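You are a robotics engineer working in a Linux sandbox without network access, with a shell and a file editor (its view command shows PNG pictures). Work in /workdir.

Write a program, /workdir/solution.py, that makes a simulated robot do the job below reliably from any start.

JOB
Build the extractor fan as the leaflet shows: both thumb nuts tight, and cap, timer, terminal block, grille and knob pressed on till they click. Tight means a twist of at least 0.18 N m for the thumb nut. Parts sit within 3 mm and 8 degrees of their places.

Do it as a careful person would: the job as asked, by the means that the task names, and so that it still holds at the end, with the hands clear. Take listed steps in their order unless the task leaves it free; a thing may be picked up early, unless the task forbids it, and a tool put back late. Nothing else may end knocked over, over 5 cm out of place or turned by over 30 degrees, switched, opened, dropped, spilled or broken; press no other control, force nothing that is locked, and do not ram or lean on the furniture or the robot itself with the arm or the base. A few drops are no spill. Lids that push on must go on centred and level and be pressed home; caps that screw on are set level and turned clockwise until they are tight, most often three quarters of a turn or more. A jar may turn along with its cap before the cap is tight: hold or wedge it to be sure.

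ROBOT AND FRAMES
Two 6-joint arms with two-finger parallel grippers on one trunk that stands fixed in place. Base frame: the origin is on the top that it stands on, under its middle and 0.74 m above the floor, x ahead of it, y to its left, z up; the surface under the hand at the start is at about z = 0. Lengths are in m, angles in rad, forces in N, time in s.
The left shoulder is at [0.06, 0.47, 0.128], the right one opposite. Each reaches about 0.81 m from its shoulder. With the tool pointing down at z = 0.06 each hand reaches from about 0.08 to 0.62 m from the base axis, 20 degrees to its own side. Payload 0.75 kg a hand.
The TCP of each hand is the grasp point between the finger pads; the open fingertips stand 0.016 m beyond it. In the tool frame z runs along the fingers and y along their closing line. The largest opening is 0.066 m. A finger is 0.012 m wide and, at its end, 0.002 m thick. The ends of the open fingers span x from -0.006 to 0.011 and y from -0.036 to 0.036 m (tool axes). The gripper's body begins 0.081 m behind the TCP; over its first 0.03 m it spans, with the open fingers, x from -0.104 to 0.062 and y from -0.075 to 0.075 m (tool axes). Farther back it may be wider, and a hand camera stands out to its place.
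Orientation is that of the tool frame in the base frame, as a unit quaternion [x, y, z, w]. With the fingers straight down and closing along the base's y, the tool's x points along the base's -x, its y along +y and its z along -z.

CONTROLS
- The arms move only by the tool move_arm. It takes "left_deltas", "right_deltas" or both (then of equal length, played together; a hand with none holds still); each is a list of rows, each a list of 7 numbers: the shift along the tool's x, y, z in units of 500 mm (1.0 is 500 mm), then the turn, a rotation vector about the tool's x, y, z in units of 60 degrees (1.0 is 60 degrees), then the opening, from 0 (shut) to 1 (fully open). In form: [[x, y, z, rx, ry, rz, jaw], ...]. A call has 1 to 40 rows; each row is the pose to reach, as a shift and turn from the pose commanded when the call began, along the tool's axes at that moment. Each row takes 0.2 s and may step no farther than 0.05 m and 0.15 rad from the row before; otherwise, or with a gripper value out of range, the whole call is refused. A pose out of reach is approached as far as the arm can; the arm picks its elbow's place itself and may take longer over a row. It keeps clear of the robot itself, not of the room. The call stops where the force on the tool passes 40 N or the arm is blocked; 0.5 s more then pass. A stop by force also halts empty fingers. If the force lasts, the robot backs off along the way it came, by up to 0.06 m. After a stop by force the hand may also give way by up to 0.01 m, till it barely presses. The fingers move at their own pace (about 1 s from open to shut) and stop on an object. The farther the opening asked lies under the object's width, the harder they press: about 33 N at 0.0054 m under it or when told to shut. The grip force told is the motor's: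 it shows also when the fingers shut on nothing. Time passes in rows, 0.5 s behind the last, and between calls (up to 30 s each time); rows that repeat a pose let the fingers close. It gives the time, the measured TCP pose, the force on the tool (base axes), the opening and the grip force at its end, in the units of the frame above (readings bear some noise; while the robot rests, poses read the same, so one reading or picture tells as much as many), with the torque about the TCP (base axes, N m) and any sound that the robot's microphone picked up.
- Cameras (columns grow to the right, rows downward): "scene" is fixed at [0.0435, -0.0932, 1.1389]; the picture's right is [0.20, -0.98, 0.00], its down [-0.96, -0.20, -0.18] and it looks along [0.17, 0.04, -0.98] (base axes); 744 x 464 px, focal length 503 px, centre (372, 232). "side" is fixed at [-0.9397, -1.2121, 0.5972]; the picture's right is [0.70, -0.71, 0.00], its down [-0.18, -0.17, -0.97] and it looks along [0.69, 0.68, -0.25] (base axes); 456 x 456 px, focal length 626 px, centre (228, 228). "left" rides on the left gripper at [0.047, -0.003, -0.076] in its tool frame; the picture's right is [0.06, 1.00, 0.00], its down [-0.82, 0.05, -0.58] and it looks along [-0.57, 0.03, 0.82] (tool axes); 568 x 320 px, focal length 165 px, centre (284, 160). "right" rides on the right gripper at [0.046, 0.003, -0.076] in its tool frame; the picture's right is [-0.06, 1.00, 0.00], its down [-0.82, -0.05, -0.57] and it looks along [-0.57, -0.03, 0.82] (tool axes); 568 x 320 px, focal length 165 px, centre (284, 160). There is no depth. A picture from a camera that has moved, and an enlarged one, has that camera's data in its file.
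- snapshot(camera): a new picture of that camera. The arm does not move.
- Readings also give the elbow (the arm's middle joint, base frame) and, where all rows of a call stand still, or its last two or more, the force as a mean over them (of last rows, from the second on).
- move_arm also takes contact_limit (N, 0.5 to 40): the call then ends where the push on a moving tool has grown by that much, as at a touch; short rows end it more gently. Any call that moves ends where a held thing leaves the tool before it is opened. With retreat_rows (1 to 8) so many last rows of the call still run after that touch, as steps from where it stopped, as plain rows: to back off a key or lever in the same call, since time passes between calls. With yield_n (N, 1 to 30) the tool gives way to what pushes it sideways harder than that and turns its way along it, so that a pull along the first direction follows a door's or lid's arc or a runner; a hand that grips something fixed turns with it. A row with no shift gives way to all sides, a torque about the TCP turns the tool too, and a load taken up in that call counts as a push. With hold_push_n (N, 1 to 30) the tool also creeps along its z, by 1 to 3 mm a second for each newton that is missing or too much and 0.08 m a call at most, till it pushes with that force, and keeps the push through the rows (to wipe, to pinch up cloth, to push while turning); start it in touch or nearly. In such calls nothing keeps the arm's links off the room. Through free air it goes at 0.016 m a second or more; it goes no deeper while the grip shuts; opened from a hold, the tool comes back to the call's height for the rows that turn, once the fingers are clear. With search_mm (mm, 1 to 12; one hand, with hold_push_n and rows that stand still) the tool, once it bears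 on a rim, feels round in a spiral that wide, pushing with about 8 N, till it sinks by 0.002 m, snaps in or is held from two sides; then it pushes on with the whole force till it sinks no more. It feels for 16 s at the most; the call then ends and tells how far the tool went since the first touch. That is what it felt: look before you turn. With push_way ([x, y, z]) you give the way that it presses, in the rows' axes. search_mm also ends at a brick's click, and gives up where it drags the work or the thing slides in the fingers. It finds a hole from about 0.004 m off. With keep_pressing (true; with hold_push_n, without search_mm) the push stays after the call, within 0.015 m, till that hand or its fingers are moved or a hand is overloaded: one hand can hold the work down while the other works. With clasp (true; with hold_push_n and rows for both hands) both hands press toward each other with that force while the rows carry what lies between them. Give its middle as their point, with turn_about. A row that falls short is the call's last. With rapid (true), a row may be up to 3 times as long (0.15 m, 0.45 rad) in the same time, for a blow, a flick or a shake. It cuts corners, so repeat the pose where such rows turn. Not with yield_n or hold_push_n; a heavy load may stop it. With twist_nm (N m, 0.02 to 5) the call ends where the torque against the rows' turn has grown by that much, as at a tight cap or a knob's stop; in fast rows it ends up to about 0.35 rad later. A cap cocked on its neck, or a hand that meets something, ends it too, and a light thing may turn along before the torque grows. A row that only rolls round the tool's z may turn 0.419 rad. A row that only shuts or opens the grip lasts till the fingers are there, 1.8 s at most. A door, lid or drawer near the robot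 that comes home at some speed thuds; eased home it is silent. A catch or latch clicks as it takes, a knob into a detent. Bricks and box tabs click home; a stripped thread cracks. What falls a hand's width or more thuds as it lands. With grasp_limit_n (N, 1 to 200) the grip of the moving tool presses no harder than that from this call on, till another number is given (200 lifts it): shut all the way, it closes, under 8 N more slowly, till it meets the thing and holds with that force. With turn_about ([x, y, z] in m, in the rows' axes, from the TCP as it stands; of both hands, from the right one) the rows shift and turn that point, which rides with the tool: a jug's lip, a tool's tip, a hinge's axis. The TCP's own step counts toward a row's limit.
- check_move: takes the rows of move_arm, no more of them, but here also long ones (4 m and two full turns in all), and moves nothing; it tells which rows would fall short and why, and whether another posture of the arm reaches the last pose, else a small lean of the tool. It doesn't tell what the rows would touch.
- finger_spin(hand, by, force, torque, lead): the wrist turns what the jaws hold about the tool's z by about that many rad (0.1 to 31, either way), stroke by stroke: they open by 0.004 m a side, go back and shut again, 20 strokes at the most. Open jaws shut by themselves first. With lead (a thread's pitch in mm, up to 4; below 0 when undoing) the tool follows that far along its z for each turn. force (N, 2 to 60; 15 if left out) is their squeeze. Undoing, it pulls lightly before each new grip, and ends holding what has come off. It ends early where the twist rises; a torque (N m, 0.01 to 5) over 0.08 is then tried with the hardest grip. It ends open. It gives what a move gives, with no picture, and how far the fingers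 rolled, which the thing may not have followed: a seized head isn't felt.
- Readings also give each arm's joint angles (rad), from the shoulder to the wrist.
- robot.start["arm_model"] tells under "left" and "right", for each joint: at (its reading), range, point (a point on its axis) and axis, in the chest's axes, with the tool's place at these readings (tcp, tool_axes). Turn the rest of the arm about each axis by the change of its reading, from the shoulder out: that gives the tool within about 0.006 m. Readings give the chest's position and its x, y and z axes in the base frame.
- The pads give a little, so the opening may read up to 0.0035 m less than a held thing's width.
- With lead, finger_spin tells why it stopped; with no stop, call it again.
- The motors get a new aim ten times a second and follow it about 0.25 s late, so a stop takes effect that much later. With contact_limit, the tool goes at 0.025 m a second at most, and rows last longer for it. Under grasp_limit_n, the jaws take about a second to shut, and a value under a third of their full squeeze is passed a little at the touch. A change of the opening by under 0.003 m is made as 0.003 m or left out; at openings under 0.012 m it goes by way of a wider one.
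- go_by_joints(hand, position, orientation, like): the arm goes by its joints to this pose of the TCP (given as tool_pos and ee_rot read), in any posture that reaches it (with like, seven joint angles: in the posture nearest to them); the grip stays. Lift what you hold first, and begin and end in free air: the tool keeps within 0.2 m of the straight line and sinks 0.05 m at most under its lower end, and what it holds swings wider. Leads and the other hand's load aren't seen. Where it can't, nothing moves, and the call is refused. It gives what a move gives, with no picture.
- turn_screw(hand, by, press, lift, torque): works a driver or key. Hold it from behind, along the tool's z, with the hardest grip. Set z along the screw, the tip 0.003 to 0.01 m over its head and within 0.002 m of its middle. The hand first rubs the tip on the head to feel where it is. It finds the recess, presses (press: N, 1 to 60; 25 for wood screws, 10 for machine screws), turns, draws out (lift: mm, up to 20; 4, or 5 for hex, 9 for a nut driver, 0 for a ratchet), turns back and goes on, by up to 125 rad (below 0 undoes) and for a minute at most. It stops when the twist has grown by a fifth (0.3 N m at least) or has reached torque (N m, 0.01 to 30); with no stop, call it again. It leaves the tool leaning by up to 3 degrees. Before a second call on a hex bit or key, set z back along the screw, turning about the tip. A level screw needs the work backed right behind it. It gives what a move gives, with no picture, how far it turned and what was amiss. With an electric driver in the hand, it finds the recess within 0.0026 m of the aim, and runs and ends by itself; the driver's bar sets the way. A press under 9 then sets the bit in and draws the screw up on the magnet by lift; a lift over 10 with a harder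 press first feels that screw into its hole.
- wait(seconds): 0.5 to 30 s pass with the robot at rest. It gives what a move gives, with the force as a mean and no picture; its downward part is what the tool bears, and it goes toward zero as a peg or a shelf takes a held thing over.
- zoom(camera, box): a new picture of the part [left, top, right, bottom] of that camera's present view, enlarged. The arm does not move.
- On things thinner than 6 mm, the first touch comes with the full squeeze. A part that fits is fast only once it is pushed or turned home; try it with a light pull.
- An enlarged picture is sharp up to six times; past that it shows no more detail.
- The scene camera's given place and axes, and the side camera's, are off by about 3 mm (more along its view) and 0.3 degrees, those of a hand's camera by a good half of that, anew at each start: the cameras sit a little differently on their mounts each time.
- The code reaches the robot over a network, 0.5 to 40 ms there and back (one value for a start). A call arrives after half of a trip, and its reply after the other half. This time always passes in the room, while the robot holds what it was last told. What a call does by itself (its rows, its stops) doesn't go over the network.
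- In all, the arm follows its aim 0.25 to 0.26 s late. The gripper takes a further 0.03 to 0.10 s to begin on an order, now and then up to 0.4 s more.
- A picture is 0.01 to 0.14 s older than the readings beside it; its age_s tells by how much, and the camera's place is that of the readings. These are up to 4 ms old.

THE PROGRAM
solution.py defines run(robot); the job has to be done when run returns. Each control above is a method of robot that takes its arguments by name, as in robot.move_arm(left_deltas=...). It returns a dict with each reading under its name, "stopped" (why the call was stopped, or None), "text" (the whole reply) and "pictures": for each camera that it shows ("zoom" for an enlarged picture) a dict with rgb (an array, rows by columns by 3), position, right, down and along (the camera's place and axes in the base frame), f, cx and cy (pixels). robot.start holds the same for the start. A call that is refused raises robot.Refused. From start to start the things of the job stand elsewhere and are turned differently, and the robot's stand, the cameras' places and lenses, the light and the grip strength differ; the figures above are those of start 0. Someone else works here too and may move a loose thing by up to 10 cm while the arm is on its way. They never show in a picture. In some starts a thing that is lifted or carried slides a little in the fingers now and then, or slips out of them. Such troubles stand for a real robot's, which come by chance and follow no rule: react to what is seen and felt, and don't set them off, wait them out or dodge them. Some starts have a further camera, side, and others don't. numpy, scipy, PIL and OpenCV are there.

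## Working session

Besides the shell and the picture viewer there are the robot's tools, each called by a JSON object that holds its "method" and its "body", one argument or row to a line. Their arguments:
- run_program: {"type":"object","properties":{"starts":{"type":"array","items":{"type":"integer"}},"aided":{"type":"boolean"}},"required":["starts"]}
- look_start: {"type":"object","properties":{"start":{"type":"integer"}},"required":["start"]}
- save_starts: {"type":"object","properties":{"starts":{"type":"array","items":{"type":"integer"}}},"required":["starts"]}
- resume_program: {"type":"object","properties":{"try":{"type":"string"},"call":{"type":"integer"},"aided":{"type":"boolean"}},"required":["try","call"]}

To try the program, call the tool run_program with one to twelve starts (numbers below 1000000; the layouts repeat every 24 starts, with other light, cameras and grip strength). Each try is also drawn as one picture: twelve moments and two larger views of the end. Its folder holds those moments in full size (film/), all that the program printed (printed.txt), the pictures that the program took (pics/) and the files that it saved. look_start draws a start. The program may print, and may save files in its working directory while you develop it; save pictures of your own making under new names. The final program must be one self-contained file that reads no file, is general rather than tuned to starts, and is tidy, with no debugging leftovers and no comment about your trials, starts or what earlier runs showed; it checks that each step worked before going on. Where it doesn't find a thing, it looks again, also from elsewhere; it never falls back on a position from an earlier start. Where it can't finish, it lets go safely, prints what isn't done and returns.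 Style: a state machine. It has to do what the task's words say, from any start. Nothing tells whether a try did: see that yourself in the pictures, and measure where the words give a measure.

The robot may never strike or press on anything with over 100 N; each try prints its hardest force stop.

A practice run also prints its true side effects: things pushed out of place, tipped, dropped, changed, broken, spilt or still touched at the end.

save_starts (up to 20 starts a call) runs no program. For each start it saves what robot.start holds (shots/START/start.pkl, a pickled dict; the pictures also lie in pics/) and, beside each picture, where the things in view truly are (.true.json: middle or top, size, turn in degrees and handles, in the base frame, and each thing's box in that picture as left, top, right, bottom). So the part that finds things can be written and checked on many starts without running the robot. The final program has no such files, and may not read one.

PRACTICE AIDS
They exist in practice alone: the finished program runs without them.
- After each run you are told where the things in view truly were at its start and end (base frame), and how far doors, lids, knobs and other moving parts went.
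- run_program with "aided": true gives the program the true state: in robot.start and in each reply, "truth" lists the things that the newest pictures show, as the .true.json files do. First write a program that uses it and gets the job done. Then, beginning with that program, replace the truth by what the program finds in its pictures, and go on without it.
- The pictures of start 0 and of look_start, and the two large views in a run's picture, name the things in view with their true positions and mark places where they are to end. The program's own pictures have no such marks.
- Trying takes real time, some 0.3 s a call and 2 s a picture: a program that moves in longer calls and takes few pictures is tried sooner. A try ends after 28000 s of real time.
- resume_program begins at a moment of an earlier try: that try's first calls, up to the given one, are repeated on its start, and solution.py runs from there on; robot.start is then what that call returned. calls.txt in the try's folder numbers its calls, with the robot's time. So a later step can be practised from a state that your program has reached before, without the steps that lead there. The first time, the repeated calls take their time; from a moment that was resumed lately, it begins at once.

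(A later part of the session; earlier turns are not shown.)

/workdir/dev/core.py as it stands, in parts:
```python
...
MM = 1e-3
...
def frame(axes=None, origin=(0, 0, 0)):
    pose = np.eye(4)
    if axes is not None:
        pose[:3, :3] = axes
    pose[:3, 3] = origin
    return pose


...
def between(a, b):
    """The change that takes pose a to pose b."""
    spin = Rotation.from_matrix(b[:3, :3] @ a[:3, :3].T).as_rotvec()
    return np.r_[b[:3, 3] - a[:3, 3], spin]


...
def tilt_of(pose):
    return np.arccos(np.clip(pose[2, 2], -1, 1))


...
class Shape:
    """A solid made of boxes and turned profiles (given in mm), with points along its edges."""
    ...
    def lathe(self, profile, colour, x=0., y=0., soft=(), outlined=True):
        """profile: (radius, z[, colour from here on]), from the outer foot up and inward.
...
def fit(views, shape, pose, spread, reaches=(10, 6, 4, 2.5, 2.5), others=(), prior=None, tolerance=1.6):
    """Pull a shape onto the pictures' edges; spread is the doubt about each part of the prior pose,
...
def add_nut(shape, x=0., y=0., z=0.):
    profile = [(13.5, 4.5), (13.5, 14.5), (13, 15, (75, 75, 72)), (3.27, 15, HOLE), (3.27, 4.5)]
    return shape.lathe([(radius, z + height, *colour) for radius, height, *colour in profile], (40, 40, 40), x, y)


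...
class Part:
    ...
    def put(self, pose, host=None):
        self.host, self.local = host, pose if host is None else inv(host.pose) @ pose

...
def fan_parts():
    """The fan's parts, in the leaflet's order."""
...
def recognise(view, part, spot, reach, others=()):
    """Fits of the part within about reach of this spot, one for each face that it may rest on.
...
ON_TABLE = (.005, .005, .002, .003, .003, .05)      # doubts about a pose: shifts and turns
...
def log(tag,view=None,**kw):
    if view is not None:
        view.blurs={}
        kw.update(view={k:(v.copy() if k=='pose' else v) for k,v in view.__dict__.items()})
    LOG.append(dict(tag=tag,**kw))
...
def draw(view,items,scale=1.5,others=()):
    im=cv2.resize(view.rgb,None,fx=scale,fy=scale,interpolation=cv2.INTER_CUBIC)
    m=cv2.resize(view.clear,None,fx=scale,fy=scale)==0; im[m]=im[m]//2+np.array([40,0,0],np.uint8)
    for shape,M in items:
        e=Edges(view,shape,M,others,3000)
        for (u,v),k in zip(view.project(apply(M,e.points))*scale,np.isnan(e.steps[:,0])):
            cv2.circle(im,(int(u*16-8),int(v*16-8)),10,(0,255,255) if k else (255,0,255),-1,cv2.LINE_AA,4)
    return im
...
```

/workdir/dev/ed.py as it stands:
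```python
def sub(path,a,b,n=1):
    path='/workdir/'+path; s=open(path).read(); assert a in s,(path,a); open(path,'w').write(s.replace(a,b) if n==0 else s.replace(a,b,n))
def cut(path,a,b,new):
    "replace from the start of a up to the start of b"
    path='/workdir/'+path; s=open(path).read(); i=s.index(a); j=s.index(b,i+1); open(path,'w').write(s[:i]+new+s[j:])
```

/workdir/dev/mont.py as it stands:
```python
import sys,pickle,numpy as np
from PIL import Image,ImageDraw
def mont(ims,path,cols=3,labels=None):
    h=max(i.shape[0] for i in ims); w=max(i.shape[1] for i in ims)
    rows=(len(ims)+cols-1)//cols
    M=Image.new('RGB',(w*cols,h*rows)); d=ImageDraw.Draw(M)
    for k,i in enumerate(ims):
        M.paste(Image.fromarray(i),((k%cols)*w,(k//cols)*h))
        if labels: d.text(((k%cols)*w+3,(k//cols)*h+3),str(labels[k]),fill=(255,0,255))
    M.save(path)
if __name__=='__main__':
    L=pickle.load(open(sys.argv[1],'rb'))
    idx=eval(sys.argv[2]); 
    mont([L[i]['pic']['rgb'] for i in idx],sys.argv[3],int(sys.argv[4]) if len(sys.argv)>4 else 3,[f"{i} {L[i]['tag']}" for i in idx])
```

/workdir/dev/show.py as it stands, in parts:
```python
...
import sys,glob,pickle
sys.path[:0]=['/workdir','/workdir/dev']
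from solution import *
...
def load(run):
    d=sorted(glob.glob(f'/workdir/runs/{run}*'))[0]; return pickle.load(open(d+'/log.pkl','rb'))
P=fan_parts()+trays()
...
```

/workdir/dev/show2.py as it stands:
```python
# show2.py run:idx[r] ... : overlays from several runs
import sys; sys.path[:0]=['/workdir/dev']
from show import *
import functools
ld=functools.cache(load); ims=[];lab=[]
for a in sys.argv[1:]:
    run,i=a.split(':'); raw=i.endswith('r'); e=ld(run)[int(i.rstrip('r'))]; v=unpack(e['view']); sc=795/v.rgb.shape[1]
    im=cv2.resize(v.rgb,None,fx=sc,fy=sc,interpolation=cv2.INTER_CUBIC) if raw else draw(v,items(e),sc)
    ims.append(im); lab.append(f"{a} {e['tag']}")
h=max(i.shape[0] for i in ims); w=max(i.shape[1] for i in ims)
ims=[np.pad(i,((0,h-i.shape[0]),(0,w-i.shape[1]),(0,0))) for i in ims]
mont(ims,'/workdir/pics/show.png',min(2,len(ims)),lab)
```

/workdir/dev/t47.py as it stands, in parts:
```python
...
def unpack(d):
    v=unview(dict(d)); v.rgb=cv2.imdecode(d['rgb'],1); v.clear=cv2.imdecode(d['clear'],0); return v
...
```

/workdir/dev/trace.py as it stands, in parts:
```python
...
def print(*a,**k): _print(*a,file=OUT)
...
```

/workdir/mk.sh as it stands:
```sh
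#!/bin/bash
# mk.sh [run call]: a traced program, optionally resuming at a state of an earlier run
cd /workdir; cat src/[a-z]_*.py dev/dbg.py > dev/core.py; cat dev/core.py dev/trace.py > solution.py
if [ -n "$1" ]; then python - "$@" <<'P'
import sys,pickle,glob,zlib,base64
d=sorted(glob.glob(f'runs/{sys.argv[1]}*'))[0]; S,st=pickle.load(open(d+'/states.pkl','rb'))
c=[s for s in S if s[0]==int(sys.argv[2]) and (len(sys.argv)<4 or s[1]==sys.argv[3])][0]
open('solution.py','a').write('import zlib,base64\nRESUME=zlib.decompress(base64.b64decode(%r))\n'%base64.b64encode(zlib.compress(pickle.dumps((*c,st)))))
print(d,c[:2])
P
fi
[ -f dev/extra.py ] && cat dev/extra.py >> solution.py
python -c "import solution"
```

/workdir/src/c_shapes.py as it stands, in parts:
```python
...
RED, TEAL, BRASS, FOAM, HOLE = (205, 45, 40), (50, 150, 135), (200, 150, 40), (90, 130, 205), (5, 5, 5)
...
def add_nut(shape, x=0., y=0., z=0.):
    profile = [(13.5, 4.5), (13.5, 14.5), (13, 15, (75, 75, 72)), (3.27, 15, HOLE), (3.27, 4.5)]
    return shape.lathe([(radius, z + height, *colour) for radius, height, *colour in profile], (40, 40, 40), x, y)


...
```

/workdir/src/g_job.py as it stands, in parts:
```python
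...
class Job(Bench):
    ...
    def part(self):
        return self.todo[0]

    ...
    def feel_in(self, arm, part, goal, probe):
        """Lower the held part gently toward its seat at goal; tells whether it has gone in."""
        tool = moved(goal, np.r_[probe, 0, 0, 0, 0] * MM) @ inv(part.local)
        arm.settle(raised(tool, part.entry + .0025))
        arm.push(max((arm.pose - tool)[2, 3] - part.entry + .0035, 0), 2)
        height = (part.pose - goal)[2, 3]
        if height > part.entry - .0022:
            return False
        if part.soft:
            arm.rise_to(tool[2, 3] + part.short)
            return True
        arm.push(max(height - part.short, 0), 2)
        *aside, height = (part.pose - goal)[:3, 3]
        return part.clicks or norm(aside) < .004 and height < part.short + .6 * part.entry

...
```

```bash
cd /workdir; cat src/a_math.py src/b_vision.py
```

```text
"""Builds the extractor fan, part by part in the leaflet's order.

Parts are found by fitting models of their edges to the pictures. Each arm first calibrates itself by looking at
the back plate; then a state machine (Job) fetches each part, feels it into its seat, and checks how it sits.
"""
import contextlib
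import functools
import itertools

import cv2
import numpy as np
from numpy.linalg import inv, norm
from scipy.spatial.transform import Rotation

MM = 1e-3
DEG = np.pi / 180
UP = np.array([0., 0., 1.])


# ---------------------------------------------------------------- poses

def frame(axes=None, origin=(0, 0, 0)):
    pose = np.eye(4)
    if axes is not None:
        pose[:3, :3] = axes
    pose[:3, 3] = origin
    return pose


def turn(vector):
    return cv2.Rodrigues(np.asarray(vector, float))[0]


def turn_y(angle):
    c, s = np.cos(angle), np.sin(angle)
    return np.array([[c, 0, s], [0, 1, 0], [-s, 0, c]])


def turn_z(angle):
    c, s = np.cos(angle), np.sin(angle)
    return np.array([[c, -s, 0], [s, c, 0], [0, 0, 1]])


def apply(pose, points):
    return np.asarray(points) @ pose[:3, :3].T + pose[:3, 3]


def moved(pose, change):
    """The pose shifted by change[:3] and turned about its own origin by change[3:]."""
    return frame(turn(change[3:]) @ pose[:3, :3], pose[:3, 3] + change[:3])


def between(a, b):
    """The change that takes pose a to pose b."""
    spin = Rotation.from_matrix(b[:3, :3] @ a[:3, :3].T).as_rotvec()
    return np.r_[b[:3, 3] - a[:3, 3], spin]


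def raised(pose, height):
    return frame(pose[:3, :3], pose[:3, 3] + height * UP)


def upright(origin, yaw=0.):
    return frame(turn_z(yaw), origin)


def yaw_of(pose):
    return np.arctan2(pose[1, 0] - pose[0, 1], pose[0, 0] + pose[1, 1])


def tilt_of(pose):
    return np.arccos(np.clip(pose[2, 2], -1, 1))


def wrapped(angle):
    return (angle + np.pi) % (2 * np.pi) - np.pi


def tool_pose(origin, yaw=0., lean=0.):
    """Fingers down, the camera behind them as seen along yaw; lean > 0 lowers the camera's side."""
    return frame(turn_z(yaw) @ turn_y(np.pi - lean), origin)


# ---------------------------------------------------------------- fitting shapes to pictures

ANY = (np.nan,) * 3     # the colour of a surface that mirrors its surroundings


class View:
    """A picture and the pose of its camera."""

    def __init__(self, picture):
        self.rgb = picture['rgb']
        self.focal = picture['f']
        self.centre = np.array([picture['cx'], picture['cy']])
        axes = np.array([picture['right'], picture['down'], picture['along']]).T
        self.told = frame(Rotation.from_matrix(axes).as_matrix(), picture['position'])
        self.pose = self.told
        self.size = np.array(self.rgb.shape[1::-1])
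        self.clear = np.ones(self.rgb.shape[:2], np.uint8)
        self.blurs = {}

    def blurred(self, sigma):
        if sigma not in self.blurs:
            self.blurs[sigma] = cv2.GaussianBlur(self.rgb.astype('f4'), (0, 0), sigma)
        return self.blurs[sigma]

    def project(self, points):
        local = (np.asarray(points) - self.pose[:3, 3]) @ self.pose[:3, :3]
        return self.focal * local[..., :2] / np.maximum(local[..., 2:], MM) + self.centre

    def rays(self, pixels):
        flat = (np.asarray(pixels, float) - self.centre) / self.focal
        return np.concatenate([flat, np.ones_like(flat[..., :1])], -1) @ self.pose[:3, :3].T

    def at_height(self, pixels, height):
        rays, eye = self.rays(pixels), self.pose[:3, 3]
        return eye + rays * (height - eye[2]) / rays[..., 2:]

    def sample(self, pixels, sigma):
        grid = (pixels.reshape(len(pixels), -1, 2) - .5).astype('f4')
        values = cv2.remap(self.blurred(sigma), grid, None, cv2.INTER_LINEAR,
                           borderMode=cv2.BORDER_REPLICATE)
        return values.reshape(pixels.shape[:-1] + (3,))

    def shows(self, pixels):
        cell = np.floor(pixels).astype(int)
        good = ((cell > 2) & (cell < self.size - 3)).all(1)
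        good[good] = self.clear[cell[good, 1], cell[good, 0]] > 0
        return good

    def cover(self, points, margin=0):
        """Mark the convex hull of these points as hidden."""
        hull = cv2.convexHull(np.clip(self.project(points), -2e4, 2e4).astype('i4'))
        cv2.fillConvexPoly(self.clear, hull, 0)
        if margin:
            cv2.polylines(self.clear, [hull], True, 0, 2 * margin)


class Shape:
    """A solid made of boxes and turned profiles (given in mm), with points along its edges."""

    def __init__(self, spacing=1.):
        self.spacing = spacing
        self.boxes, self.cones = np.zeros((0, 11)), np.zeros((0, 10))
        self.points, self.tangents, self.soft = np.zeros((0, 3)), np.zeros((0, 3)), np.zeros(0, bool)

    def steps(self, length):
        count = max(2, int(length / self.spacing))
        return (np.arange(count) + .5) / count

    def add_edge(self, points, tangents, soft=False):
        self.points = np.vstack([self.points, points * MM])
        self.soft = np.r_[self.soft, [soft] * len(points)]
        self.tangents = np.vstack([self.tangents, np.broadcast_to(tangents, points.shape)])

    def line(self, a, b):
        self.add_edge(a + self.steps(norm(b - a))[:, None] * (b - a), (b - a) / norm(b - a))

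    def circle(self, x, y, radius, z, soft):
        angle = self.steps(2 * np.pi * radius) * 2 * np.pi
        c, s = np.cos(angle), np.sin(angle)
        self.add_edge(np.c_[x + radius * c, y + radius * s, z + 0 * c], np.c_[-s, c, 0 * c], soft)

    def box(self, x, y, dx, dy, z0, z1, colour, yaw=0., edges='top foot sides'):
        """edges may name: top, ridge (the long edges of the top), foot, sides."""
        sizes = np.array([x, y, (z0 + z1) / 2, dx / 2, dy / 2, (z1 - z0) / 2]) * MM
        self.boxes = np.vstack([self.boxes, [*sizes, np.cos(yaw), np.sin(yaw), *colour]])
        corners = [turn_z(yaw) @ [a * dx / 2, b * dy / 2, 0] + [x, y, 0]
                   for a, b in ((1, 1), (-1, 1), (-1, -1), (1, -1))]
        for k, (a, b) in enumerate(zip(corners, corners[1:] + corners)):
            if 'top' in edges or 'ridge' in edges and k % 2 == (dx < dy):
                self.line(a + z1 * UP, b + z1 * UP)
            if 'foot' in edges:
                self.line(a + z0 * UP, b + z0 * UP)
            if 'sides' in edges:
                self.line(a + z0 * UP, a + z1 * UP)
        return self

    def lathe(self, profile, colour, x=0., y=0., soft=(), outlined=True):
        """profile: (radius, z[, colour from here on]), from the outer foot up and inward.

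        soft lists the corners of the profile that show only where they form the contour."""
        for a, b in zip(profile, profile[1:]):
            colour = a[2] if len(a) > 2 else colour
            sizes = np.array([x, y, *a[:2], *b[:2]]) * MM
            self.cones = np.vstack([self.cones, [*sizes, outlined, *colour]])
        for k, (radius, z, *_) in enumerate(profile):
            if outlined and radius > 0:
                self.circle(x, y, radius, z, k in soft)
        return self

    def outline(self, eye):
        """Edge points and tangents, with the contours of the round sides as seen from eye."""
        points, tangents = [self.points], [self.tangents]
        for x, y, r0, z0, r1, z1, outlined in self.cones[:, :7]:
            if not outlined or z1 - z0 < 2 * MM:
                continue
            slope = (r1 - r0) / (z1 - z0)
            cosine = (r0 + slope * (eye[2] - z0)) / np.hypot(eye[0] - x, eye[1] - y)
            if abs(cosine) > .98:
                continue
            t = self.steps((z1 - z0) / MM)
            for sign in (-1, 1):
                angle = np.arctan2(eye[1] - y, eye[0] - x) + sign * np.arccos(cosine)
                c, s, radius = np.cos(angle), np.sin(angle), r0 + t * (r1 - r0)
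                points.append(np.c_[x + radius * c, y + radius * s, z0 + t * (z1 - z0)])
                tangents.append(np.tile([slope * c, slope * s, 1], (len(t), 1)))
        return np.vstack(points), np.vstack(tangents)

    def distance(self, points):
        """How far each point is from the solid."""
        offset = points[:, None] - self.boxes[:, :3]
        x, y, z, c, s = *offset.transpose(2, 0, 1), *self.boxes[:, 6:8].T
        beyond = np.abs(np.stack([c * x + s * y, c * y - s * x, z], -1)) - self.boxes[:, 3:6]
        x, y, r0, z0, r1, z1 = self.cones[:, :6].T
        radius = np.hypot(points[:, :1] - x, points[:, 1:2] - y)
        aside = np.maximum(np.minimum(r0, r1) - radius, radius - np.maximum(r0, r1))
        above = points[:, 2:] - np.maximum(z0, z1)
        return np.c_[norm(np.maximum(beyond, 0), axis=2),
                     np.hypot(np.maximum(aside, 0), np.maximum(above, 0))].min(1)

    def cast(self, eye, rays):
        """Depth, normal and colour of the first surface that each ray meets."""
        depth = np.full(len(rays), np.inf)
        normal, colour = np.zeros((len(rays), 3)), np.full((len(rays), 3), np.nan)
        with np.errstate(divide='ignore', invalid='ignore'):
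            for solids, hit in ((self.boxes, hit_boxes), (self.cones, hit_cones)):
                if len(solids):
                    new_depth, new_normal, which = hit(solids, eye, rays)
                    nearer = new_depth < depth
                    depth[nearer], normal[nearer] = new_depth[nearer], new_normal[nearer]
                    colour[nearer] = solids[which[nearer], -3:]
        return depth, normal, colour


class Squashed:
    """A shape pressed thinner along one axis."""

    def __init__(self, shape, axis, ratio):
        self.shape, self.points, self.soft = shape, shape.points, shape.soft
        self.squash = np.eye(3) - (1 - ratio) * np.outer(axis, axis)

    def outline(self, eye):
        return [vectors @ self.squash for vectors in self.shape.outline(eye @ inv(self.squash))]

    def cast(self, eye, rays):
        return self.shape.cast(eye @ inv(self.squash), rays @ inv(self.squash))


def hit_boxes(boxes, eye, rays):
    c, s = boxes[:, 6], boxes[:, 7]
    x, y, z = (eye - boxes[:, :3]).T
    dx, dy, dz = rays.T[..., None]
    start = np.array([c * x + s * y, c * y - s * x, z])[:, None]
    way = np.array([c * dx + s * dy, c * dy - s * dx, dz + 0 * c])
    middle, half = -start / way, boxes[:, 3:6].T[:, None] / np.abs(way)
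    near = middle - half
    depth = near.max(0)
    depth[~((depth < (middle + half).min(0)) & (depth > 0))] = np.inf
    i, which = np.arange(len(rays)), depth.argmin(1)
    face = near[:, i, which].argmax(0)
    nx, ny, nz = np.eye(3)[face].T * -np.sign(way[face, i, which])
    c, s = c[which], s[which]
    return depth[i, which], np.c_[c * nx - s * ny, s * nx + c * ny, nz], which


def hit_cones(cones, eye, rays):
    x, y, r0, z0, r1, z1 = cones[:, :6].T
    x, y = eye[0] - x, eye[1] - y
    dx, dy, dz = rays.T[..., None]
    flat = np.abs(z1 - z0) < 1e-7
    slope = np.where(flat, 0, (r1 - r0) / (z1 - z0))
    r = r0 + slope * (eye[2] - z0)
    a, b = dx * dx + dy * dy - (slope * dz) ** 2, x * dx + y * dy - r * slope * dz
    root = np.sqrt(b * b - a * (x * x + y * y - r * r))
    depth = np.where(flat, (z0 - eye[2]) / dz, (-b - np.sign(z1 - z0) * root) / a)
    x, y, z = x + depth * dx, y + depth * dy, eye[2] + depth * dz
    r = np.hypot(x, y)
    within = np.where(flat, (r - r0) * (r - r1), (z - z0) * (z - z1)) <= 0
    depth = np.where(within & (depth > 0), depth, np.inf)
    i, which = np.arange(len(rays)), depth.argmin(1)
    length = np.hypot(r1 - r0, z1 - z0)
    outward = ((z1 - z0) / length)[which] / r[i, which]
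    normal = np.c_[x[i, which] * outward, y[i, which] * outward, ((r0 - r1) / length)[which]]
    return depth[i, which], normal, which


class Edges:
    """The edge points of a shape that a view shows, and the change of colour expected across them."""

    def __init__(self, view, shape, pose, others=(), limit=1400):
        self.view = view
        eye = apply(inv(pose), view.pose[:3, 3])
        self.points, self.tangents = shape.outline(eye)
        self.index = np.arange(len(self.points))
        self.steps = np.zeros_like(self.points)
        ahead = (apply(pose, self.points) - view.pose[:3, 3]) @ view.pose[:3, 2]
        seen = np.flatnonzero(view.shows(view.project(apply(pose, self.points))) & (ahead > .01))
        if len(seen) > limit:
            seen = seen[np.linspace(0, len(seen) - 1, limit).astype(int)]
        self.keep(seen)
        if not len(seen):
            return
        ahead = ahead[seen]
        pixels, _, across = self.drawn(pose)
        beside = np.vstack([pixels + 1.2 * across, pixels - 1.2 * across])
        depth, normal, colour = shape.cast(eye, view.rays(beside) @ pose[:3, :3])
        colour *= .55 + .45 * np.clip(normal @ pose[2, :3], -.3, 1)[:, None]
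        depth, step = depth.reshape(2, -1), colour[:len(seen)] - colour[len(seen):]
        slack = .5 * MM + 8 * ahead / view.focal
        with np.errstate(invalid='ignore', divide='ignore'):
            contour = ~(np.abs(depth[0] - depth[1]) < 2 * slack)
            faint = norm(step, axis=1) < 12
            self.steps = step / norm(step, axis=1)[:, None]
        self.steps[faint] = np.nan
        curved = self.index >= len(shape.points)
        soft = np.r_[shape.soft, True][np.where(curved, -1, self.index)]
        good = (np.abs(depth.min(0) - ahead) < slack + 7 * MM * curved) & (contour | ~(faint | soft))
        beside = np.vstack([pixels + 3 * across, pixels - 3 * across])
        for other, place in others:
            depth = other.cast(apply(inv(place), view.pose[:3, 3]), view.rays(beside) @ place[:3, :3])[0]
            good &= depth.reshape(2, -1).min(0) > ahead - MM
        self.keep(good)

    def __len__(self):
        return len(self.points)

    def keep(self, which):
        self.points, self.tangents = self.points[which], self.tangents[which]
        self.steps, self.index = self.steps[which], self.index[which]

    def drawn(self, pose):
        """Pixels, with the directions along and across the edge."""
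        pixels = self.view.project(apply(pose, self.points))
        along = self.view.project(apply(pose, self.points + .1 * MM * self.tangents)) - pixels
        along /= norm(along, axis=1)[:, None] + 1e-12
        return pixels, along, along[:, ::-1] * [1, -1]

    def contrast(self, a, b):
        """How well the colours on the two sides (point, place, rgb) agree with an edge."""
        expected = ((a - b) * np.nan_to_num(self.steps)[:, None]).sum(-1)
        value = np.where(np.isnan(self.steps[:, :1]), .8 * norm(a - b, axis=-1), expected)
        return np.maximum(value, 0) / ((a + b).mean(-1) / 2 + 60)

    def match(self, pose, reach):
        """Look for the picture's edge within about reach pixels across each point."""
        pixels, along, self.across = self.drawn(pose)
        cell = max(1, round(reach / 6))
        count = int(np.ceil(reach / cell)) + 2
        offsets = np.arange(-count, count + 1) * float(cell)
        line = pixels[:, None] + offsets[:, None] * self.across[:, None]
        colour = sum(self.view.sample(line + k * along[:, None], .7 * cell) for k in (-2, 0, 2)) / 3
        value, offsets = self.contrast(colour[:, 2:], colour[:, :-2]), offsets[2:-2]
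        before, peak, after = value[:, :-2], value[:, 1:-1], value[:, 2:]
        merit = (peak > before) * (peak >= after) * peak / (peak + .15) * np.exp(-.75 * (offsets / reach) ** 2)
        i, j = np.arange(len(self)), merit.argmax(1)
        before, peak, after = before[i, j], peak[i, j], after[i, j]
        fine = np.clip(.5 * (before - after) / np.minimum(before - 2 * peak + after, -1e-9), -.5, .5)
        self.found = pixels + (offsets[j] + cell * fine)[:, None] * self.across
        self.washed_out = colour.min((1, 2)) > 240
        self.weight = (merit[i, j] > 0) * peak ** 2 / (peak ** 2 + .06 ** 2)

    def misfit(self, pose):
        """Distances to the matched edges in pixels, and how they depend on a change of pose."""
        view, world = self.view, apply(pose, self.points)
        local = apply(inv(view.pose), world)
        slope = np.c_[self.across, -(self.across * local[:, :2]).sum(1) / local[:, 2]]
        slope = slope * (view.focal / local[:, 2:]) @ view.pose[:3, :3].T
        distance = ((self.found - view.project(world)) * self.across).sum(1)
        return distance, np.c_[slope, np.cross(world - pose[:3, 3], slope)]


def fit(views, shape, pose, spread, reaches=(10, 6, 4, 2.5, 2.5), others=(), prior=None, tolerance=1.6):
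    """Pull a shape onto the pictures' edges; spread is the doubt about each part of the prior pose,
    or a matrix whose columns are the changes that it may have undergone.

    Returns the pose, the share of its edges that were found, and its covariance."""
    prior = pose if prior is None else prior
    changes = np.diag(spread) if np.ndim(spread) == 1 else spread
    stiffness = inv(changes @ changes.T)
    drawn_at = None
    for reach in reaches:
        if drawn_at is None or np.abs(between(drawn_at, pose) * [1, 1, 1, .05, .05, .05]).max() > MM:
            edges = [e for e in (Edges(view, shape, pose, others) for view in views) if len(e)]
            drawn_at = pose
        if sum(map(len, edges)) < 12:
            return prior, 0., inv(stiffness)
        for edge in edges:
            edge.match(pose, reach)
        strength = np.concatenate([edge.weight for edge in edges])
        for width in (.6, .35, .35, .35):
            distance, slope = (np.concatenate(x) for x in zip(*(edge.misfit(pose) for edge in edges)))
            agree = strength / (1 + (distance / (reach * width)) ** 2) ** 2
            weight = agree * min(1, 60 / max(agree.sum(), 1)) / max(1, reach / 4) ** 2
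            normal = slope.T @ (slope * weight[:, None]) + stiffness
            pull = slope.T @ (weight * distance) + stiffness @ between(pose, prior)
            pose = moved(pose, np.linalg.solve(normal, pull))
    found = (strength / (1 + (distance / tolerance) ** 4)).sum()
    return pose, found / sum(len(edge) - .7 * edge.washed_out.sum() for edge in edges), inv(normal)


def best_shift(view, shape, pose, reach, others=()):
    """Slide the shape's edges over the picture; returns the best score and its shift in pixels."""
    edges = Edges(view, shape, pose, others, 300)
    if len(edges) < 10:
        return 0., np.zeros(2)
    pixels, _, across = edges.drawn(pose)
    cell = max(1.5, reach / 14)
    ticks = np.arange(-int(reach / cell), int(reach / cell) + 1) * cell
    shifts = np.stack(np.meshgrid(ticks, ticks), -1).reshape(-1, 2)
    sides = [view.sample((pixels + sign * cell * across)[:, None] + shifts, round(.7 * cell, 1))
             for sign in (1, -1)]
    value = edges.contrast(*sides)
    score = (value / (value + .12)).mean(0)
    return score.max(), shifts[score.argmax()]


def shifted_in(view, pose, shift):
    """The pose swung about the camera, so that it moves by shift in the picture."""
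    pixel = np.clip(view.project(pose[:3, 3]), 0, view.size)
    a, b = view.rays(pixel), view.rays(pixel + shift)
    swing, eye = turn(np.cross(a, b) / norm(a) / norm(b)), view.pose[:3, 3]
    return frame(swing, eye - swing @ eye) @ pose
```

```bash
cd /workdir; python - <<'P'
import sys; sys.path[:0]=['dev']
from ed import sub
sub('src/g_job.py',"height < part.short + .6 * part.entry","height < max(.6 * part.entry, part.short + .002)")
P
./mk.sh; python dev/show2.py 039_start64:169r 039_start64:171r 039_start64:173r 039_start64:180r 039_start64:185r 039_start64:188r; grep -n "" runs/039_start64/trace.txt | sed -n '/mount thumb/,$p' | cut -c1-200 | head -120
```

```text
326:[551] mount thumb nut t=788
327:    load 157 thumb nut 0.60 (0.62) [ 0.  -0.2  0.4  0.  -0.   0. ]
328:    see 158 hood 0.70 [-1.2  0.6  1.5  0.  -0.1  0.5]
329:    see 159 hood 0.64 [-0.7  1.1  0.7  0.  -0.1  0.7]
330:    load 160 thumb nut 0.59 (0.60) [-0.2 -0.1  0.1  0.  -0.  -0. ]
331:    settle 1.4 0.4 [-0.4  0.2 -0.8  0.2 -0.1  0.1]
332:    push 5.2 2 [-0.7 -0.4 -4.3 -0.5 -0.1 -0. ] [-1.  -0.4  9.4] [0.5, -0.4, 10.9]
333:    push 3.9 2 [ 0.5 -0.6 -0.1 -0.3 -0.1 -0. ] [-0.5 -1.1  9.3] [-1.1, 1.1, 18.3]
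334:[564] check thumb nut t=803
335:    see 161 hood 0.61 [-0.3  0.2  0.9  0.  -0.1  0.1]
336:    see 162 thumb nut 0.03 0.23 [0. 0. 0. 0. 0. 0.]
337:thumb nut: the thumb nut is not where it was
338:[566] recover thumb nut t=803
339:[566] survey thumb nut t=803
340:    stock 163 []
341:[568] inspect thumb nut t=808
342:    rec 164 thumb nut 1 [('0.44', 'c0.12', [0.0, 1.0, 0.0]), ('0.19', 'c0.17', [0.0, -0.0, 1.0])] [-2.9 -0.3 -1.2]
343:[570] plan thumb nut t=812
344:[570] pick thumb nut t=812
345:    see 165 thumb nut 0.20 0.25 [0. 0. 0. 0. 0. 0.]
346:thumb nut: the thumb nut is not where it was
347:[573] recover thumb nut t=823
348:[573] survey thumb nut t=823
349:    stock 166 []
350:[576] inspect thumb nut t=829
351:    rec 167 thumb nut 1 [('0.19', 'c0.21', [0.0, -0.0, 1.0])] [ 5.2 -1.5  2.4]
352:thumb nut: it is not where it was seen
353:[578] recover thumb nut t=833
354:[578] survey thumb nut t=833
355:    stock 168 []
356:[580] inspect thumb nut t=839
357:    rec 169 thumb nut 1 [('0.82', 'c0.91', [-0.0, 1.0, -0.0]), ('0.33', 'c0.80', [-0.0, 0.0, 1.0])] [ 2.1 -0.1  1.6]
358:[583] plan thumb nut t=846
359:thumb nut: there is no way to take it
360:[583] recover thumb nut t=846
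361:[583] survey thumb nut t=846
362:    stock 170 []
363:[586] inspect thumb nut t=853
364:    rec 171 thumb nut 1 [('0.83', 'c0.82', [0.0, 1.0, 0.0]), ('0.31', 'c0.78', [-0.0, 0.0, 1.0])] [-0.3  0.7  0.8]
365:[588] plan thumb nut t=856
366:thumb nut: there is no way to take it
367:[588] recover thumb nut t=856
368:[588] survey thumb nut t=856
369:    stock 172 []
370:[590] inspect thumb nut t=861
371:    rec 173 thumb nut 1 [('0.82', 'c0.97', [-0.0, 1.0, -0.0]), ('0.24', 'c0.91', [-0.0, 0.0, 1.0])] [ 0.1 -0.9 -1.2]
372:[593] plan thumb nut t=868
373:thumb nut: there is no way to take it
374:[593] recover thumb nut t=868
375:[593] survey thumb nut t=868
376:    stock 174 []
377:[596] inspect thumb nut t=876
378:    rec 175 thumb nut 1 [('0.93', 'c0.97', [0.0, 1.0, 0.0]), ('0.29', 'c0.81', [0.0, 0.0, 1.0])] [2.6 4.  1.1]
379:[598] plan thumb nut t=880
380:[598] pick thumb nut t=880
381:    see 176 thumb nut 0.28 0.53 [-0.3  0.4 -2.3 -0.   0.  -0.1]
382:    settle 0.4 1.4 2.3 1.0 [ 0.1  1.  -1.3 -0.  -0.2 -0.2]
383:    grip 0.0252 32.8
384:    load 177 thumb nut 0.56 (0.52) [-0.1  0.3  0.5  0.4  0.1  0.2]
385:[609] relay thumb nut t=903
386:    load 178 thumb nut 0.62 (0.69) [ 1.   0.3 -0.4 -0.   0.1 -0. ]
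387:    load 179 thumb nut 0.64 (0.71) [ 0.   0.1 -0.1 -0.   0.1 -0. ]
388:    settle 0.5 0.4 [-0.4  0.1 -0.3 -0.   0.1 -0.3]
389:    push 1.7 1.5 [-0.  -0.1 -0.9 -0.  -0.  -0. ]  [-0.3, -2.0, 10.1]
390:[622] inspect thumb nut t=925
391:    rec 180 thumb nut 1 [('0.80', 'c0.98', [-0.0, 0.0, 1.0]), ('0.44', 'c0.98', [0.0, 1.0, -0.0])] [-0.7  1.7 -2.5]
392:[625] plan thumb nut t=931
393:[625] pick thumb nut t=931
394:    see 181 thumb nut 0.66 [ 0.2  0.  -1.2 -0.  -0.   0. ]
395:    settle 0.3 0.5 [-0.1  0.5 -0.5 -0.   0.1 -0.1]
396:    grip 0.0258 32.9
397:    load 182 thumb nut 0.63 (0.63) [-0.5  1.9  0.5  0.   0.  -0. ]
398:[633] mount thumb nut t=942
399:    load 183 thumb nut 0.65 (0.65) [-0.1 -0.2  0.1  0.  -0.   0. ]
400:    see 184 hood 0.77 [ 2.2 -2.3 -2.4 -0.  -0.  -1.2]
401:    see 185 hood 0.77 [-0.   0.1 -0.5 -0.  -0.  -0. ]
402:    load 186 thumb nut 0.66 (0.66) [ 0.2 -0.2  0.1  0.  -0.1  0. ]
403:    settle 0.4 0.2 [ 0.1  0.2  0.5 -0.1 -0.2  0.1]
404:    push 6.5 2 [-0.2 -0.4 -7.9  0.3  0.2 -0. ] [-0.2 -0.1  7.1] [0.3, 0.3, 3.7]
405:    push 1.6 2 [ 0.1  0.1 -1.6 -0.  -0.1 -0. ] [-0.  -0.   5.5] [0.7, -2.3, 4.9]
406:[647] check thumb nut t=959
407:    see 187 hood 0.73 [ 0.1 -0.   0.4 -0.  -0.1  0. ]
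408:    see 188 thumb nut 0.73 [-0.1 -0.4 -9.7 -1.6  3.7  0.6]
409:[649] steady thumb nut t=959
410:    settle 0.7 0.8 [ 0.6 -0.6 -0.  -0.2  0.1  0. ]
411:    push 5.0 6 [ 0.6  0.4 -4.5  0.2 -0.1  0.1]  [4.4, 4.1, 12.4]
412:[657] tighten thumb nut t=977
413:    see 189 hood 0.76 [-0.2 -0.2 -0.2  0.1  0.   0.1]
414:    see 190 thumb nut 0.66 [-0.1  0.4 -0.2 -0.  -0.   0.9]
415:    settle 1.1 0.2 [-0.1  0.1 -0.1 -0.1  0.   0.3]
416:    grip 0.0252 33.2
417: 0.06 -0.03 0.05 0.07 0.14 0.04 0.03    see 191 hood 0.86 [-0.3  0.  -0.4  0.1  0.  -0.2]
418:    see 192 thumb nut 0.64 [-0.8 -0.1  0.5 -0.  -0.   0.7]
419:    settle 0.6 0.2 [ 0.2 -0.   1.2 -0.1 -0.1 -0.1]
420:    grip 0.0252 32.6
421: 0.01 0.13 0.11 0.01 0.03 0.06 0.12    see 193 hood 0.84 [ 0.2  0.6 -0.1  0.1  0.  -0. ]
422:    see 194 thumb nut 0.66 [-0.2 -0.3 -0.6 -0.  -0.   0.8]
423:    settle 0.9 0.7 0.6 [ 0.6 -0.  -0.1  0.3 -0.1  0.2]
424:    grip 0.0258 33.5
425: 0.01 -0.01 0.01 -0.00 0.02 -0.02 0.02    see 195 hood 0.85 [-0.6 -0.2 -0.   0.1  0.  -0. ]
426:    see 196 thumb nut 0.64 [ 0.1  0.1  0.3 -0.  -0.   0.2]
427:    settle 0.5 1.0 1.0 0.8 [-0.2  0.8 -0.4  0.1 -0.1  0. ]
428:    grip 0.0258 32.9
429: -0.04 -0.03 -0.03 -0.03 0.03 0.07    see 197 hood 0.85 [-0.   0.1 -0.2  0.1  0.   0. ]
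430:    see 198 thumb nut 0.66 [ 0.5  0.1  0.1 -0.  -0.   0.4]
431:    settle 0.8 0.4 [ 0.1 -0.4  0.6 -0.1 -0.1  0. ]
432:    grip 0.0252 33.0
433: -0.03 0.08 -0.00 -0.01 0.05 0.06 -0.02    see 199 hood 0.85 [ 0.1  0.4 -0.1  0.   0.  -0. ]
434:    see 200 thumb nut 0.65 [-0.5 -0.3 -0.   0.  -0.   0.3]
435:    settle 1.2 0.7 0.3 [-0.1  0.3 -0.3 -0.1  0.  -0.3]
436:    grip 0.0254 33.3
437: 0.03 0.03 0.04 0.03 0.08 0.12    see 201 hood 0.85 [ 0.2 -0.4 -0.1  0.   0.   0. ]
438:    see 202 thumb nut 0.66 [ 0.7  0.6 -0.2 -0.  -0.   0.4]
439:    settle 0.8 1.3 0.4 [-0.  -0.4  0.3 -0.1 -0.1  0. ]
440:    grip 0.0258 32.9
441: 0.08 0.06 0.05 0.11 0.01 0.00 0.03    see 203 hood 0.86 [-0.1  0.4  0.   0.1  0.  -0.1]
442:    see 204 thumb nut 0.65 [-0.1 -0.2  0.1 -0.  -0.   0.7]
443:    settle 0.2 0.1 [ 0.   0.1  0.6 -0.2 -0.2  0. ]
444:    grip 0.0256 33.3
445: 0.02 0.09 0.01 -0.00 0.02 0.03    see 205 hood 0.86 [-0.1  0.1  0.   0.   0.  -0.1]
```

View /workdir/pics/show.png

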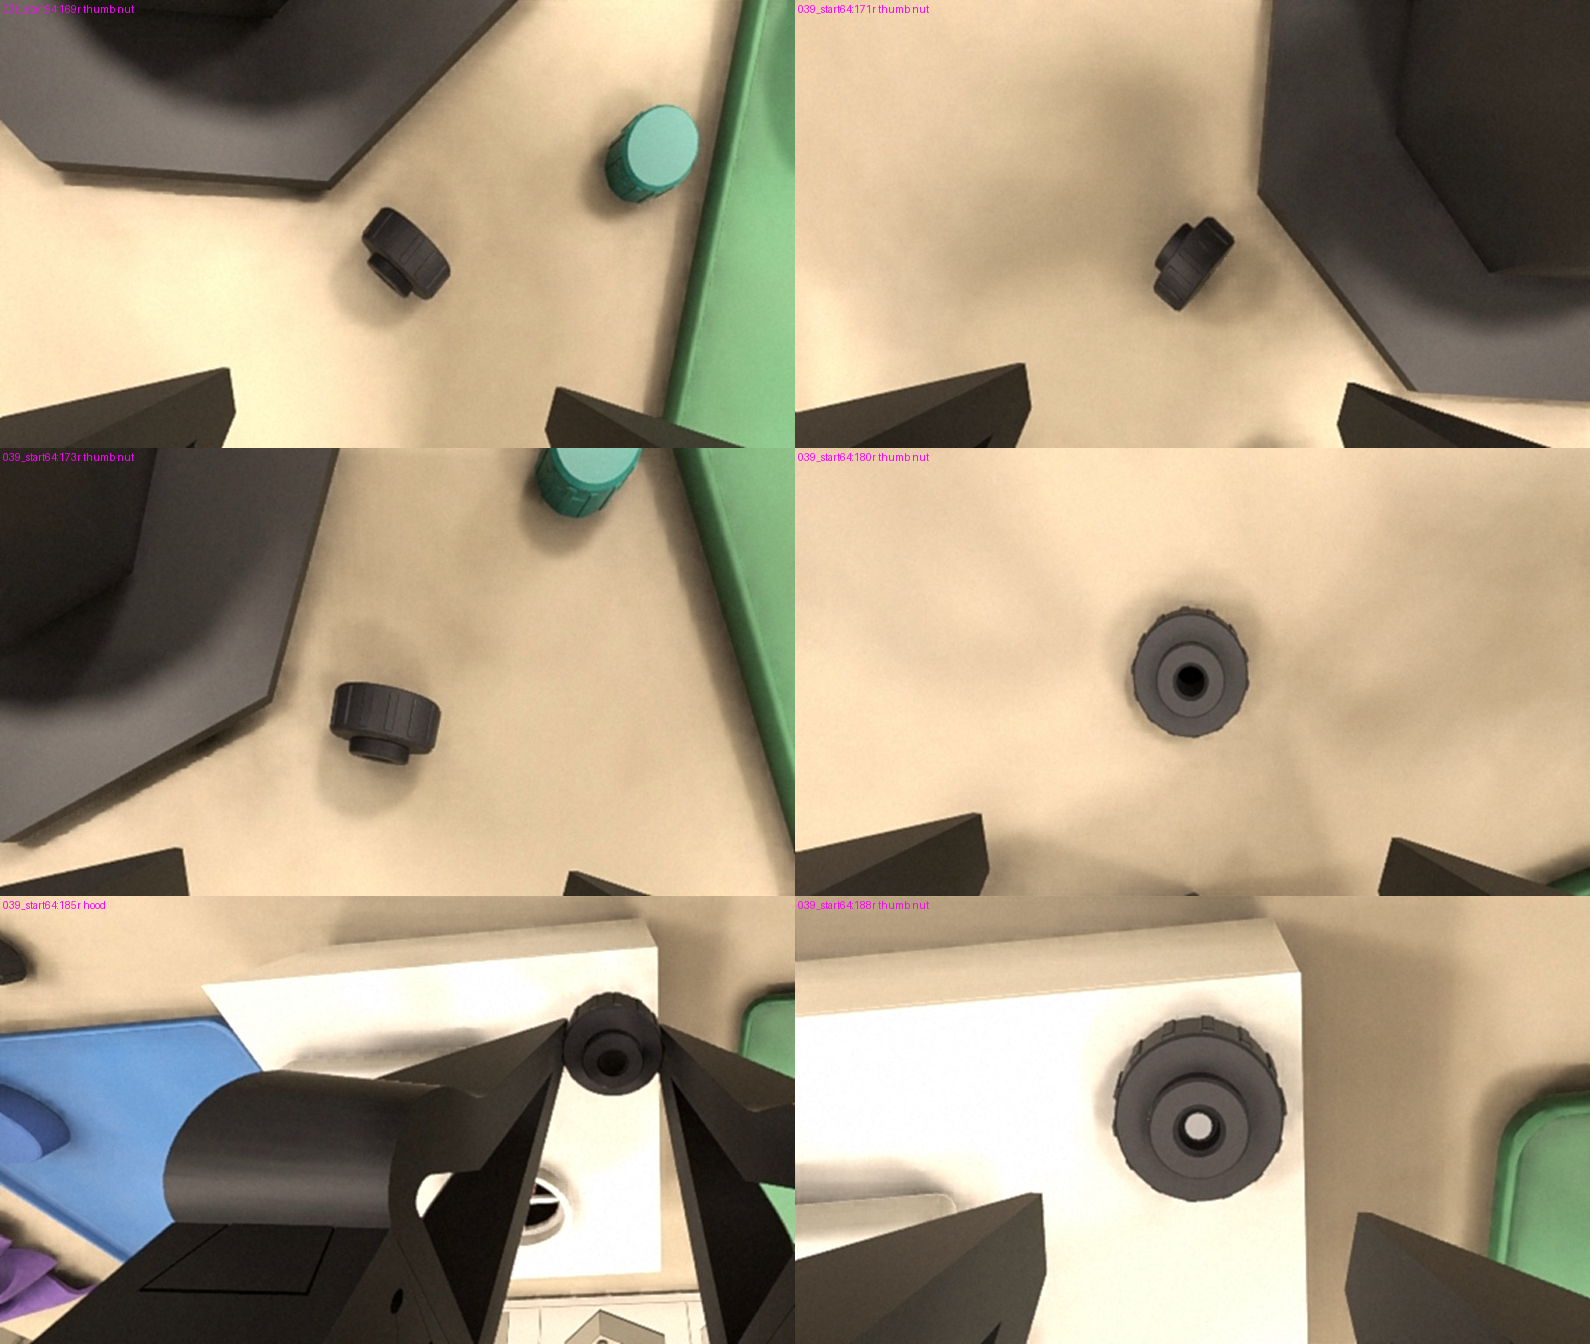

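```bash
cd /workdir; python - <<'P'
import sys; sys.path[:0]=['dev']
from ed import sub
sub('src/c_shapes.py',"""    profile = [(13.5, 4.5), (13.5, 14.5), (13, 15, (75, 75, 72)), (3.27, 15, HOLE), (3.27, 4.5)]
""","""    boss = [(3.27, 0), (7.3, 0), (7.3, 4.5)]
    profile = boss + [(13.5, 4.5), (13.5, 14.5), (13, 15, (75, 75, 72)), (3.27, 15, HOLE), (3.27, 4.5)]
""")
P
./mk.sh; cat dev/show.py | head -40; cat > dev/t51.py <<'P'
import sys; sys.path[:0]=['/workdir/dev']
from show import *
import builtins; print=builtins.print
L=load('039_start64'); ims=[];lab=[]
for i in (169,171,173,175,180):
    e=L[i]; v=unpack(e['view']); P=fan_parts(); p=P[e['i']]; p.put(e['before']); p.upset=True
    fits=recognise(v,p,e['rec'],.012)
    s,pose=fits[0]
    flip=pose@frame(np.diag([1,-1,-1]),[0,0,.0195])
    p2,s2,_=fit([v],p.shape,flip,ON_TABLE); p1,s1,_=fit([v],p.shape,pose,ON_TABLE)
    print(i,[(round(s,2),q[:3,2].round(2).tolist()) for s,q in fits],'refit %.2f flipped %.2f'%(s1,s2),(p2[:3,3]-flip[:3,3]).round(4))
    ims.append(draw(v,[(p.shape,p1)],795/v.rgb.shape[1])); lab.append(str(i))
mont(ims[:4],'/workdir/pics/show.png',2,lab[:4])
P
python dev/t51.py
```

```text
# show.py run idx... : overlay pictures of log entries -> pics/show.png
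import sys,glob,pickle
sys.path[:0]=['/workdir','/workdir/dev']
from solution import *
from mont import mont
def load(run):
    d=sorted(glob.glob(f'/workdir/runs/{run}*'))[0]; return pickle.load(open(d+'/log.pkl','rb'))
P=fan_parts()+trays()
def items(e):
    if e['tag']=='stock': return [(p.shape,w[1]) for p,w in zip(P,e['world']) if w[1] is not None]
    if e['tag']=='cal': return [(P[0].shape,e['M'])]
    return [(next(p for p in P if p.name==e['tag']).shape,e['M'])]
if __name__=='__main__':
    L=load(sys.argv[1]); ims=[];lab=[]
    raw='-r' in sys.argv; idx=[int(a) for a in sys.argv[2:] if a[0]!='-']
    for i in idx:
        e=L[i]; v=unpack(e['view']); sc=1.4 if len(idx)*(1+raw)>1 else 2
        if raw: ims.append(cv2.resize(v.rgb,None,fx=sc,fy=sc,interpolation=cv2.INTER_CUBIC)); lab.append(f"{i} {e['tag']}")
        ims.append(draw(v,items(e),sc)); lab.append(f"{i} {e['tag']}")
    mont(ims,'/workdir/pics/show.png',min(2,len(ims)),lab)
169 [(np.float64(0.71), [0.6, 0.8, -0.0]), (np.float64(0.32), [0.0, -0.0, 1.0])] refit 0.71 flipped 0.61 [-0.0001 -0.0002 -0.0002]
171 [(np.float64(0.85), [0.61, 0.79, 0.0]), (np.float64(0.3), [-0.0, 0.0, 1.0])] refit 0.85 flipped 0.65 [-0.0001 -0.0004  0.0005]
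173 [(np.float64(0.71), [0.61, 0.79, -0.0]), (np.float64(0.2), [-0.0, -0.0, 1.0])] refit 0.71 flipped 0.57 [-0.0001 -0.     -0.0007]
175 [(np.float64(0.91), [0.61, 0.79, 0.0]), (np.float64(0.31), [-0.0, -0.0, 1.0])] refit 0.91 flipped 0.74 [ 0.     -0.0003  0.0015]
180 [(np.float64(0.76), [0.0, 0.0, 1.0]), (np.float64(0.42), [0.64, 0.77, 0.0])] refit 0.76 flipped 0.79 [ 0.     -0.     -0.0023]
```

View /workdir/pics/show.png

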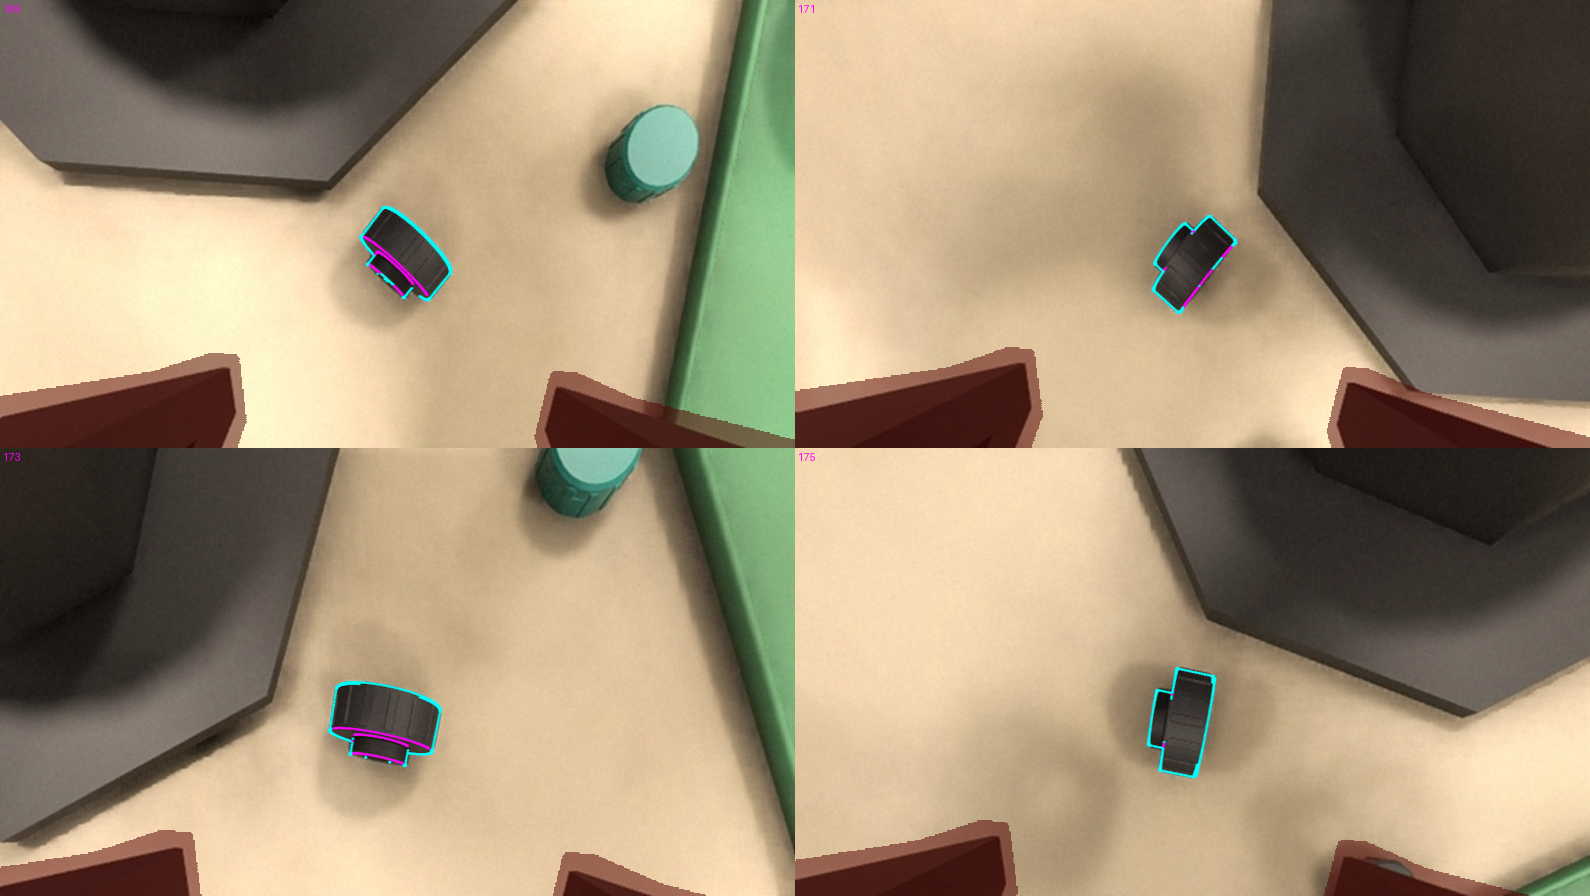

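```bash
cd /workdir; cat > dev/t52.py <<'P'
import sys; sys.path[:0]=['/workdir/dev']
from show import *
import builtins; print=builtins.print
new=add_nut(Shape(.5)); old=Shape(.5).lathe([(13.5, 4.5), (13.5, 14.5), (13, 15, (75, 75, 72)), (3.27, 15, HOLE), (3.27, 4.5)],(40,40,40))
D=[]
for d in sorted(glob.glob('/workdir/runs/039*'))[:6]:
    L=pickle.load(open(d+'/log.pkl','rb'))
    for i,e in enumerate(L):
        if e['tag']=='thumb nut' and tilt_of(e['M'])<.3:
            v=unpack(e['view'])
            a=fit([v],old,e['M'],ON_TABLE); b=fit([v],new,e['M'],ON_TABLE)
            D.append((b[1]-a[1],norm(between(a[0],b[0])[:3])/MM))
D=np.array(D); print(len(D),D.min(0),D.mean(0),D.max(0))
P
python dev/t52.py; head -30 runs/039_start76/trace.txt | cut -c1-200; grep -h "cal \[" runs/03[4679]*/trace.txt | awk -F'[][]' '{print $2}' | python -c "
import sys,numpy as np
R=[np.array(l.split(),float) for l in sys.stdin]
R=[r for r in R if len(r)==8]
print(len(R),np.percentile([r.max() for r in R],[50,80,90,95,99,100]), np.percentile([np.sort(r)[-2] for r in R],[50,80,90,95,99,100]))"
```

```text
266 [-0.0415  0.0001] [-0.0072  0.0135] [0.0083 1.6364]
[0] survey back plate t=0
    stock 0 []
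[2] learn_left back plate t=3
    cal [0.8 0.5 0.4 0.5 1.5 0.5 0.6] [-2.4 -1.2  0.   0.   0.  -0.3]
    cal [0.7 0.4 0.4 0.8 1.5 0.6 0.6 1. ] [-2.3 -1.3  0.   0.   0.  -0.3]
[21] survey back plate t=55
    stock 9 []
[22] place_plate back plate t=55
    see 10 back plate 0.81 [ 0.1 -0.4  0.2  0.   0.   0. ]
    settle 2.1 1.9 0.7 [-0.3  0.6  0.4  0.2  0.2  0.3]
    grip 0.0025 32.9
    load 11 back plate 0.84 (0.84) [-0.2 -0.5 -0.   0.2 -0.  -0.5]
    load 12 back plate 0.83 (0.83) [ 0.2  0.2  0.3  0.2 -0.  -0. ]
    settle 1.3 0.9 [ 0.6 -0.7  1.1 -0.  -0.3  0.1]
    push 3.3 1.5 [-1.  -0.3 -3.2 -0.2 -0.2  0. ]  [2.0, -4.4, 10.3]
    see 13 back plate 0.80 [0.1 0.4 0.2 0.  0.  0.2]
back plate: in place
[44] survey motor t=97
    stock 14 []
[47] learn_right motor t=103
    cal [8.6 1.7 1.5 2.  1.  1.9 0.7] [ 0. -0.  0. -0.  0.  0.]
    cal [8.7 1.7 1.4 2.  1.  1.7 0.7 0.9] [ 0. -0.  0. -0.  0.  0.]
motor: the right hand could not calibrate itself on the back plate
[65] recover motor t=142
[65] survey motor t=142
    stock 23 []
[67] learn_right motor t=147
    cal [8.9 1.2 1.8 2.  1.3 1.9 1.2] [ 0. -0.  0. -0.  0.  0.]
    cal [9.1 1.2 1.7 2.  1.2 1.7 1.3 1.2] [ 0. -0.  0. -0.  0.  0.]
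motor: the right hand could not calibrate itself on the back plate
90 [1.1   1.4   1.6   1.765 8.744 9.1  ] [0.9  1.1  1.31 1.4  2.   2.  ]
```

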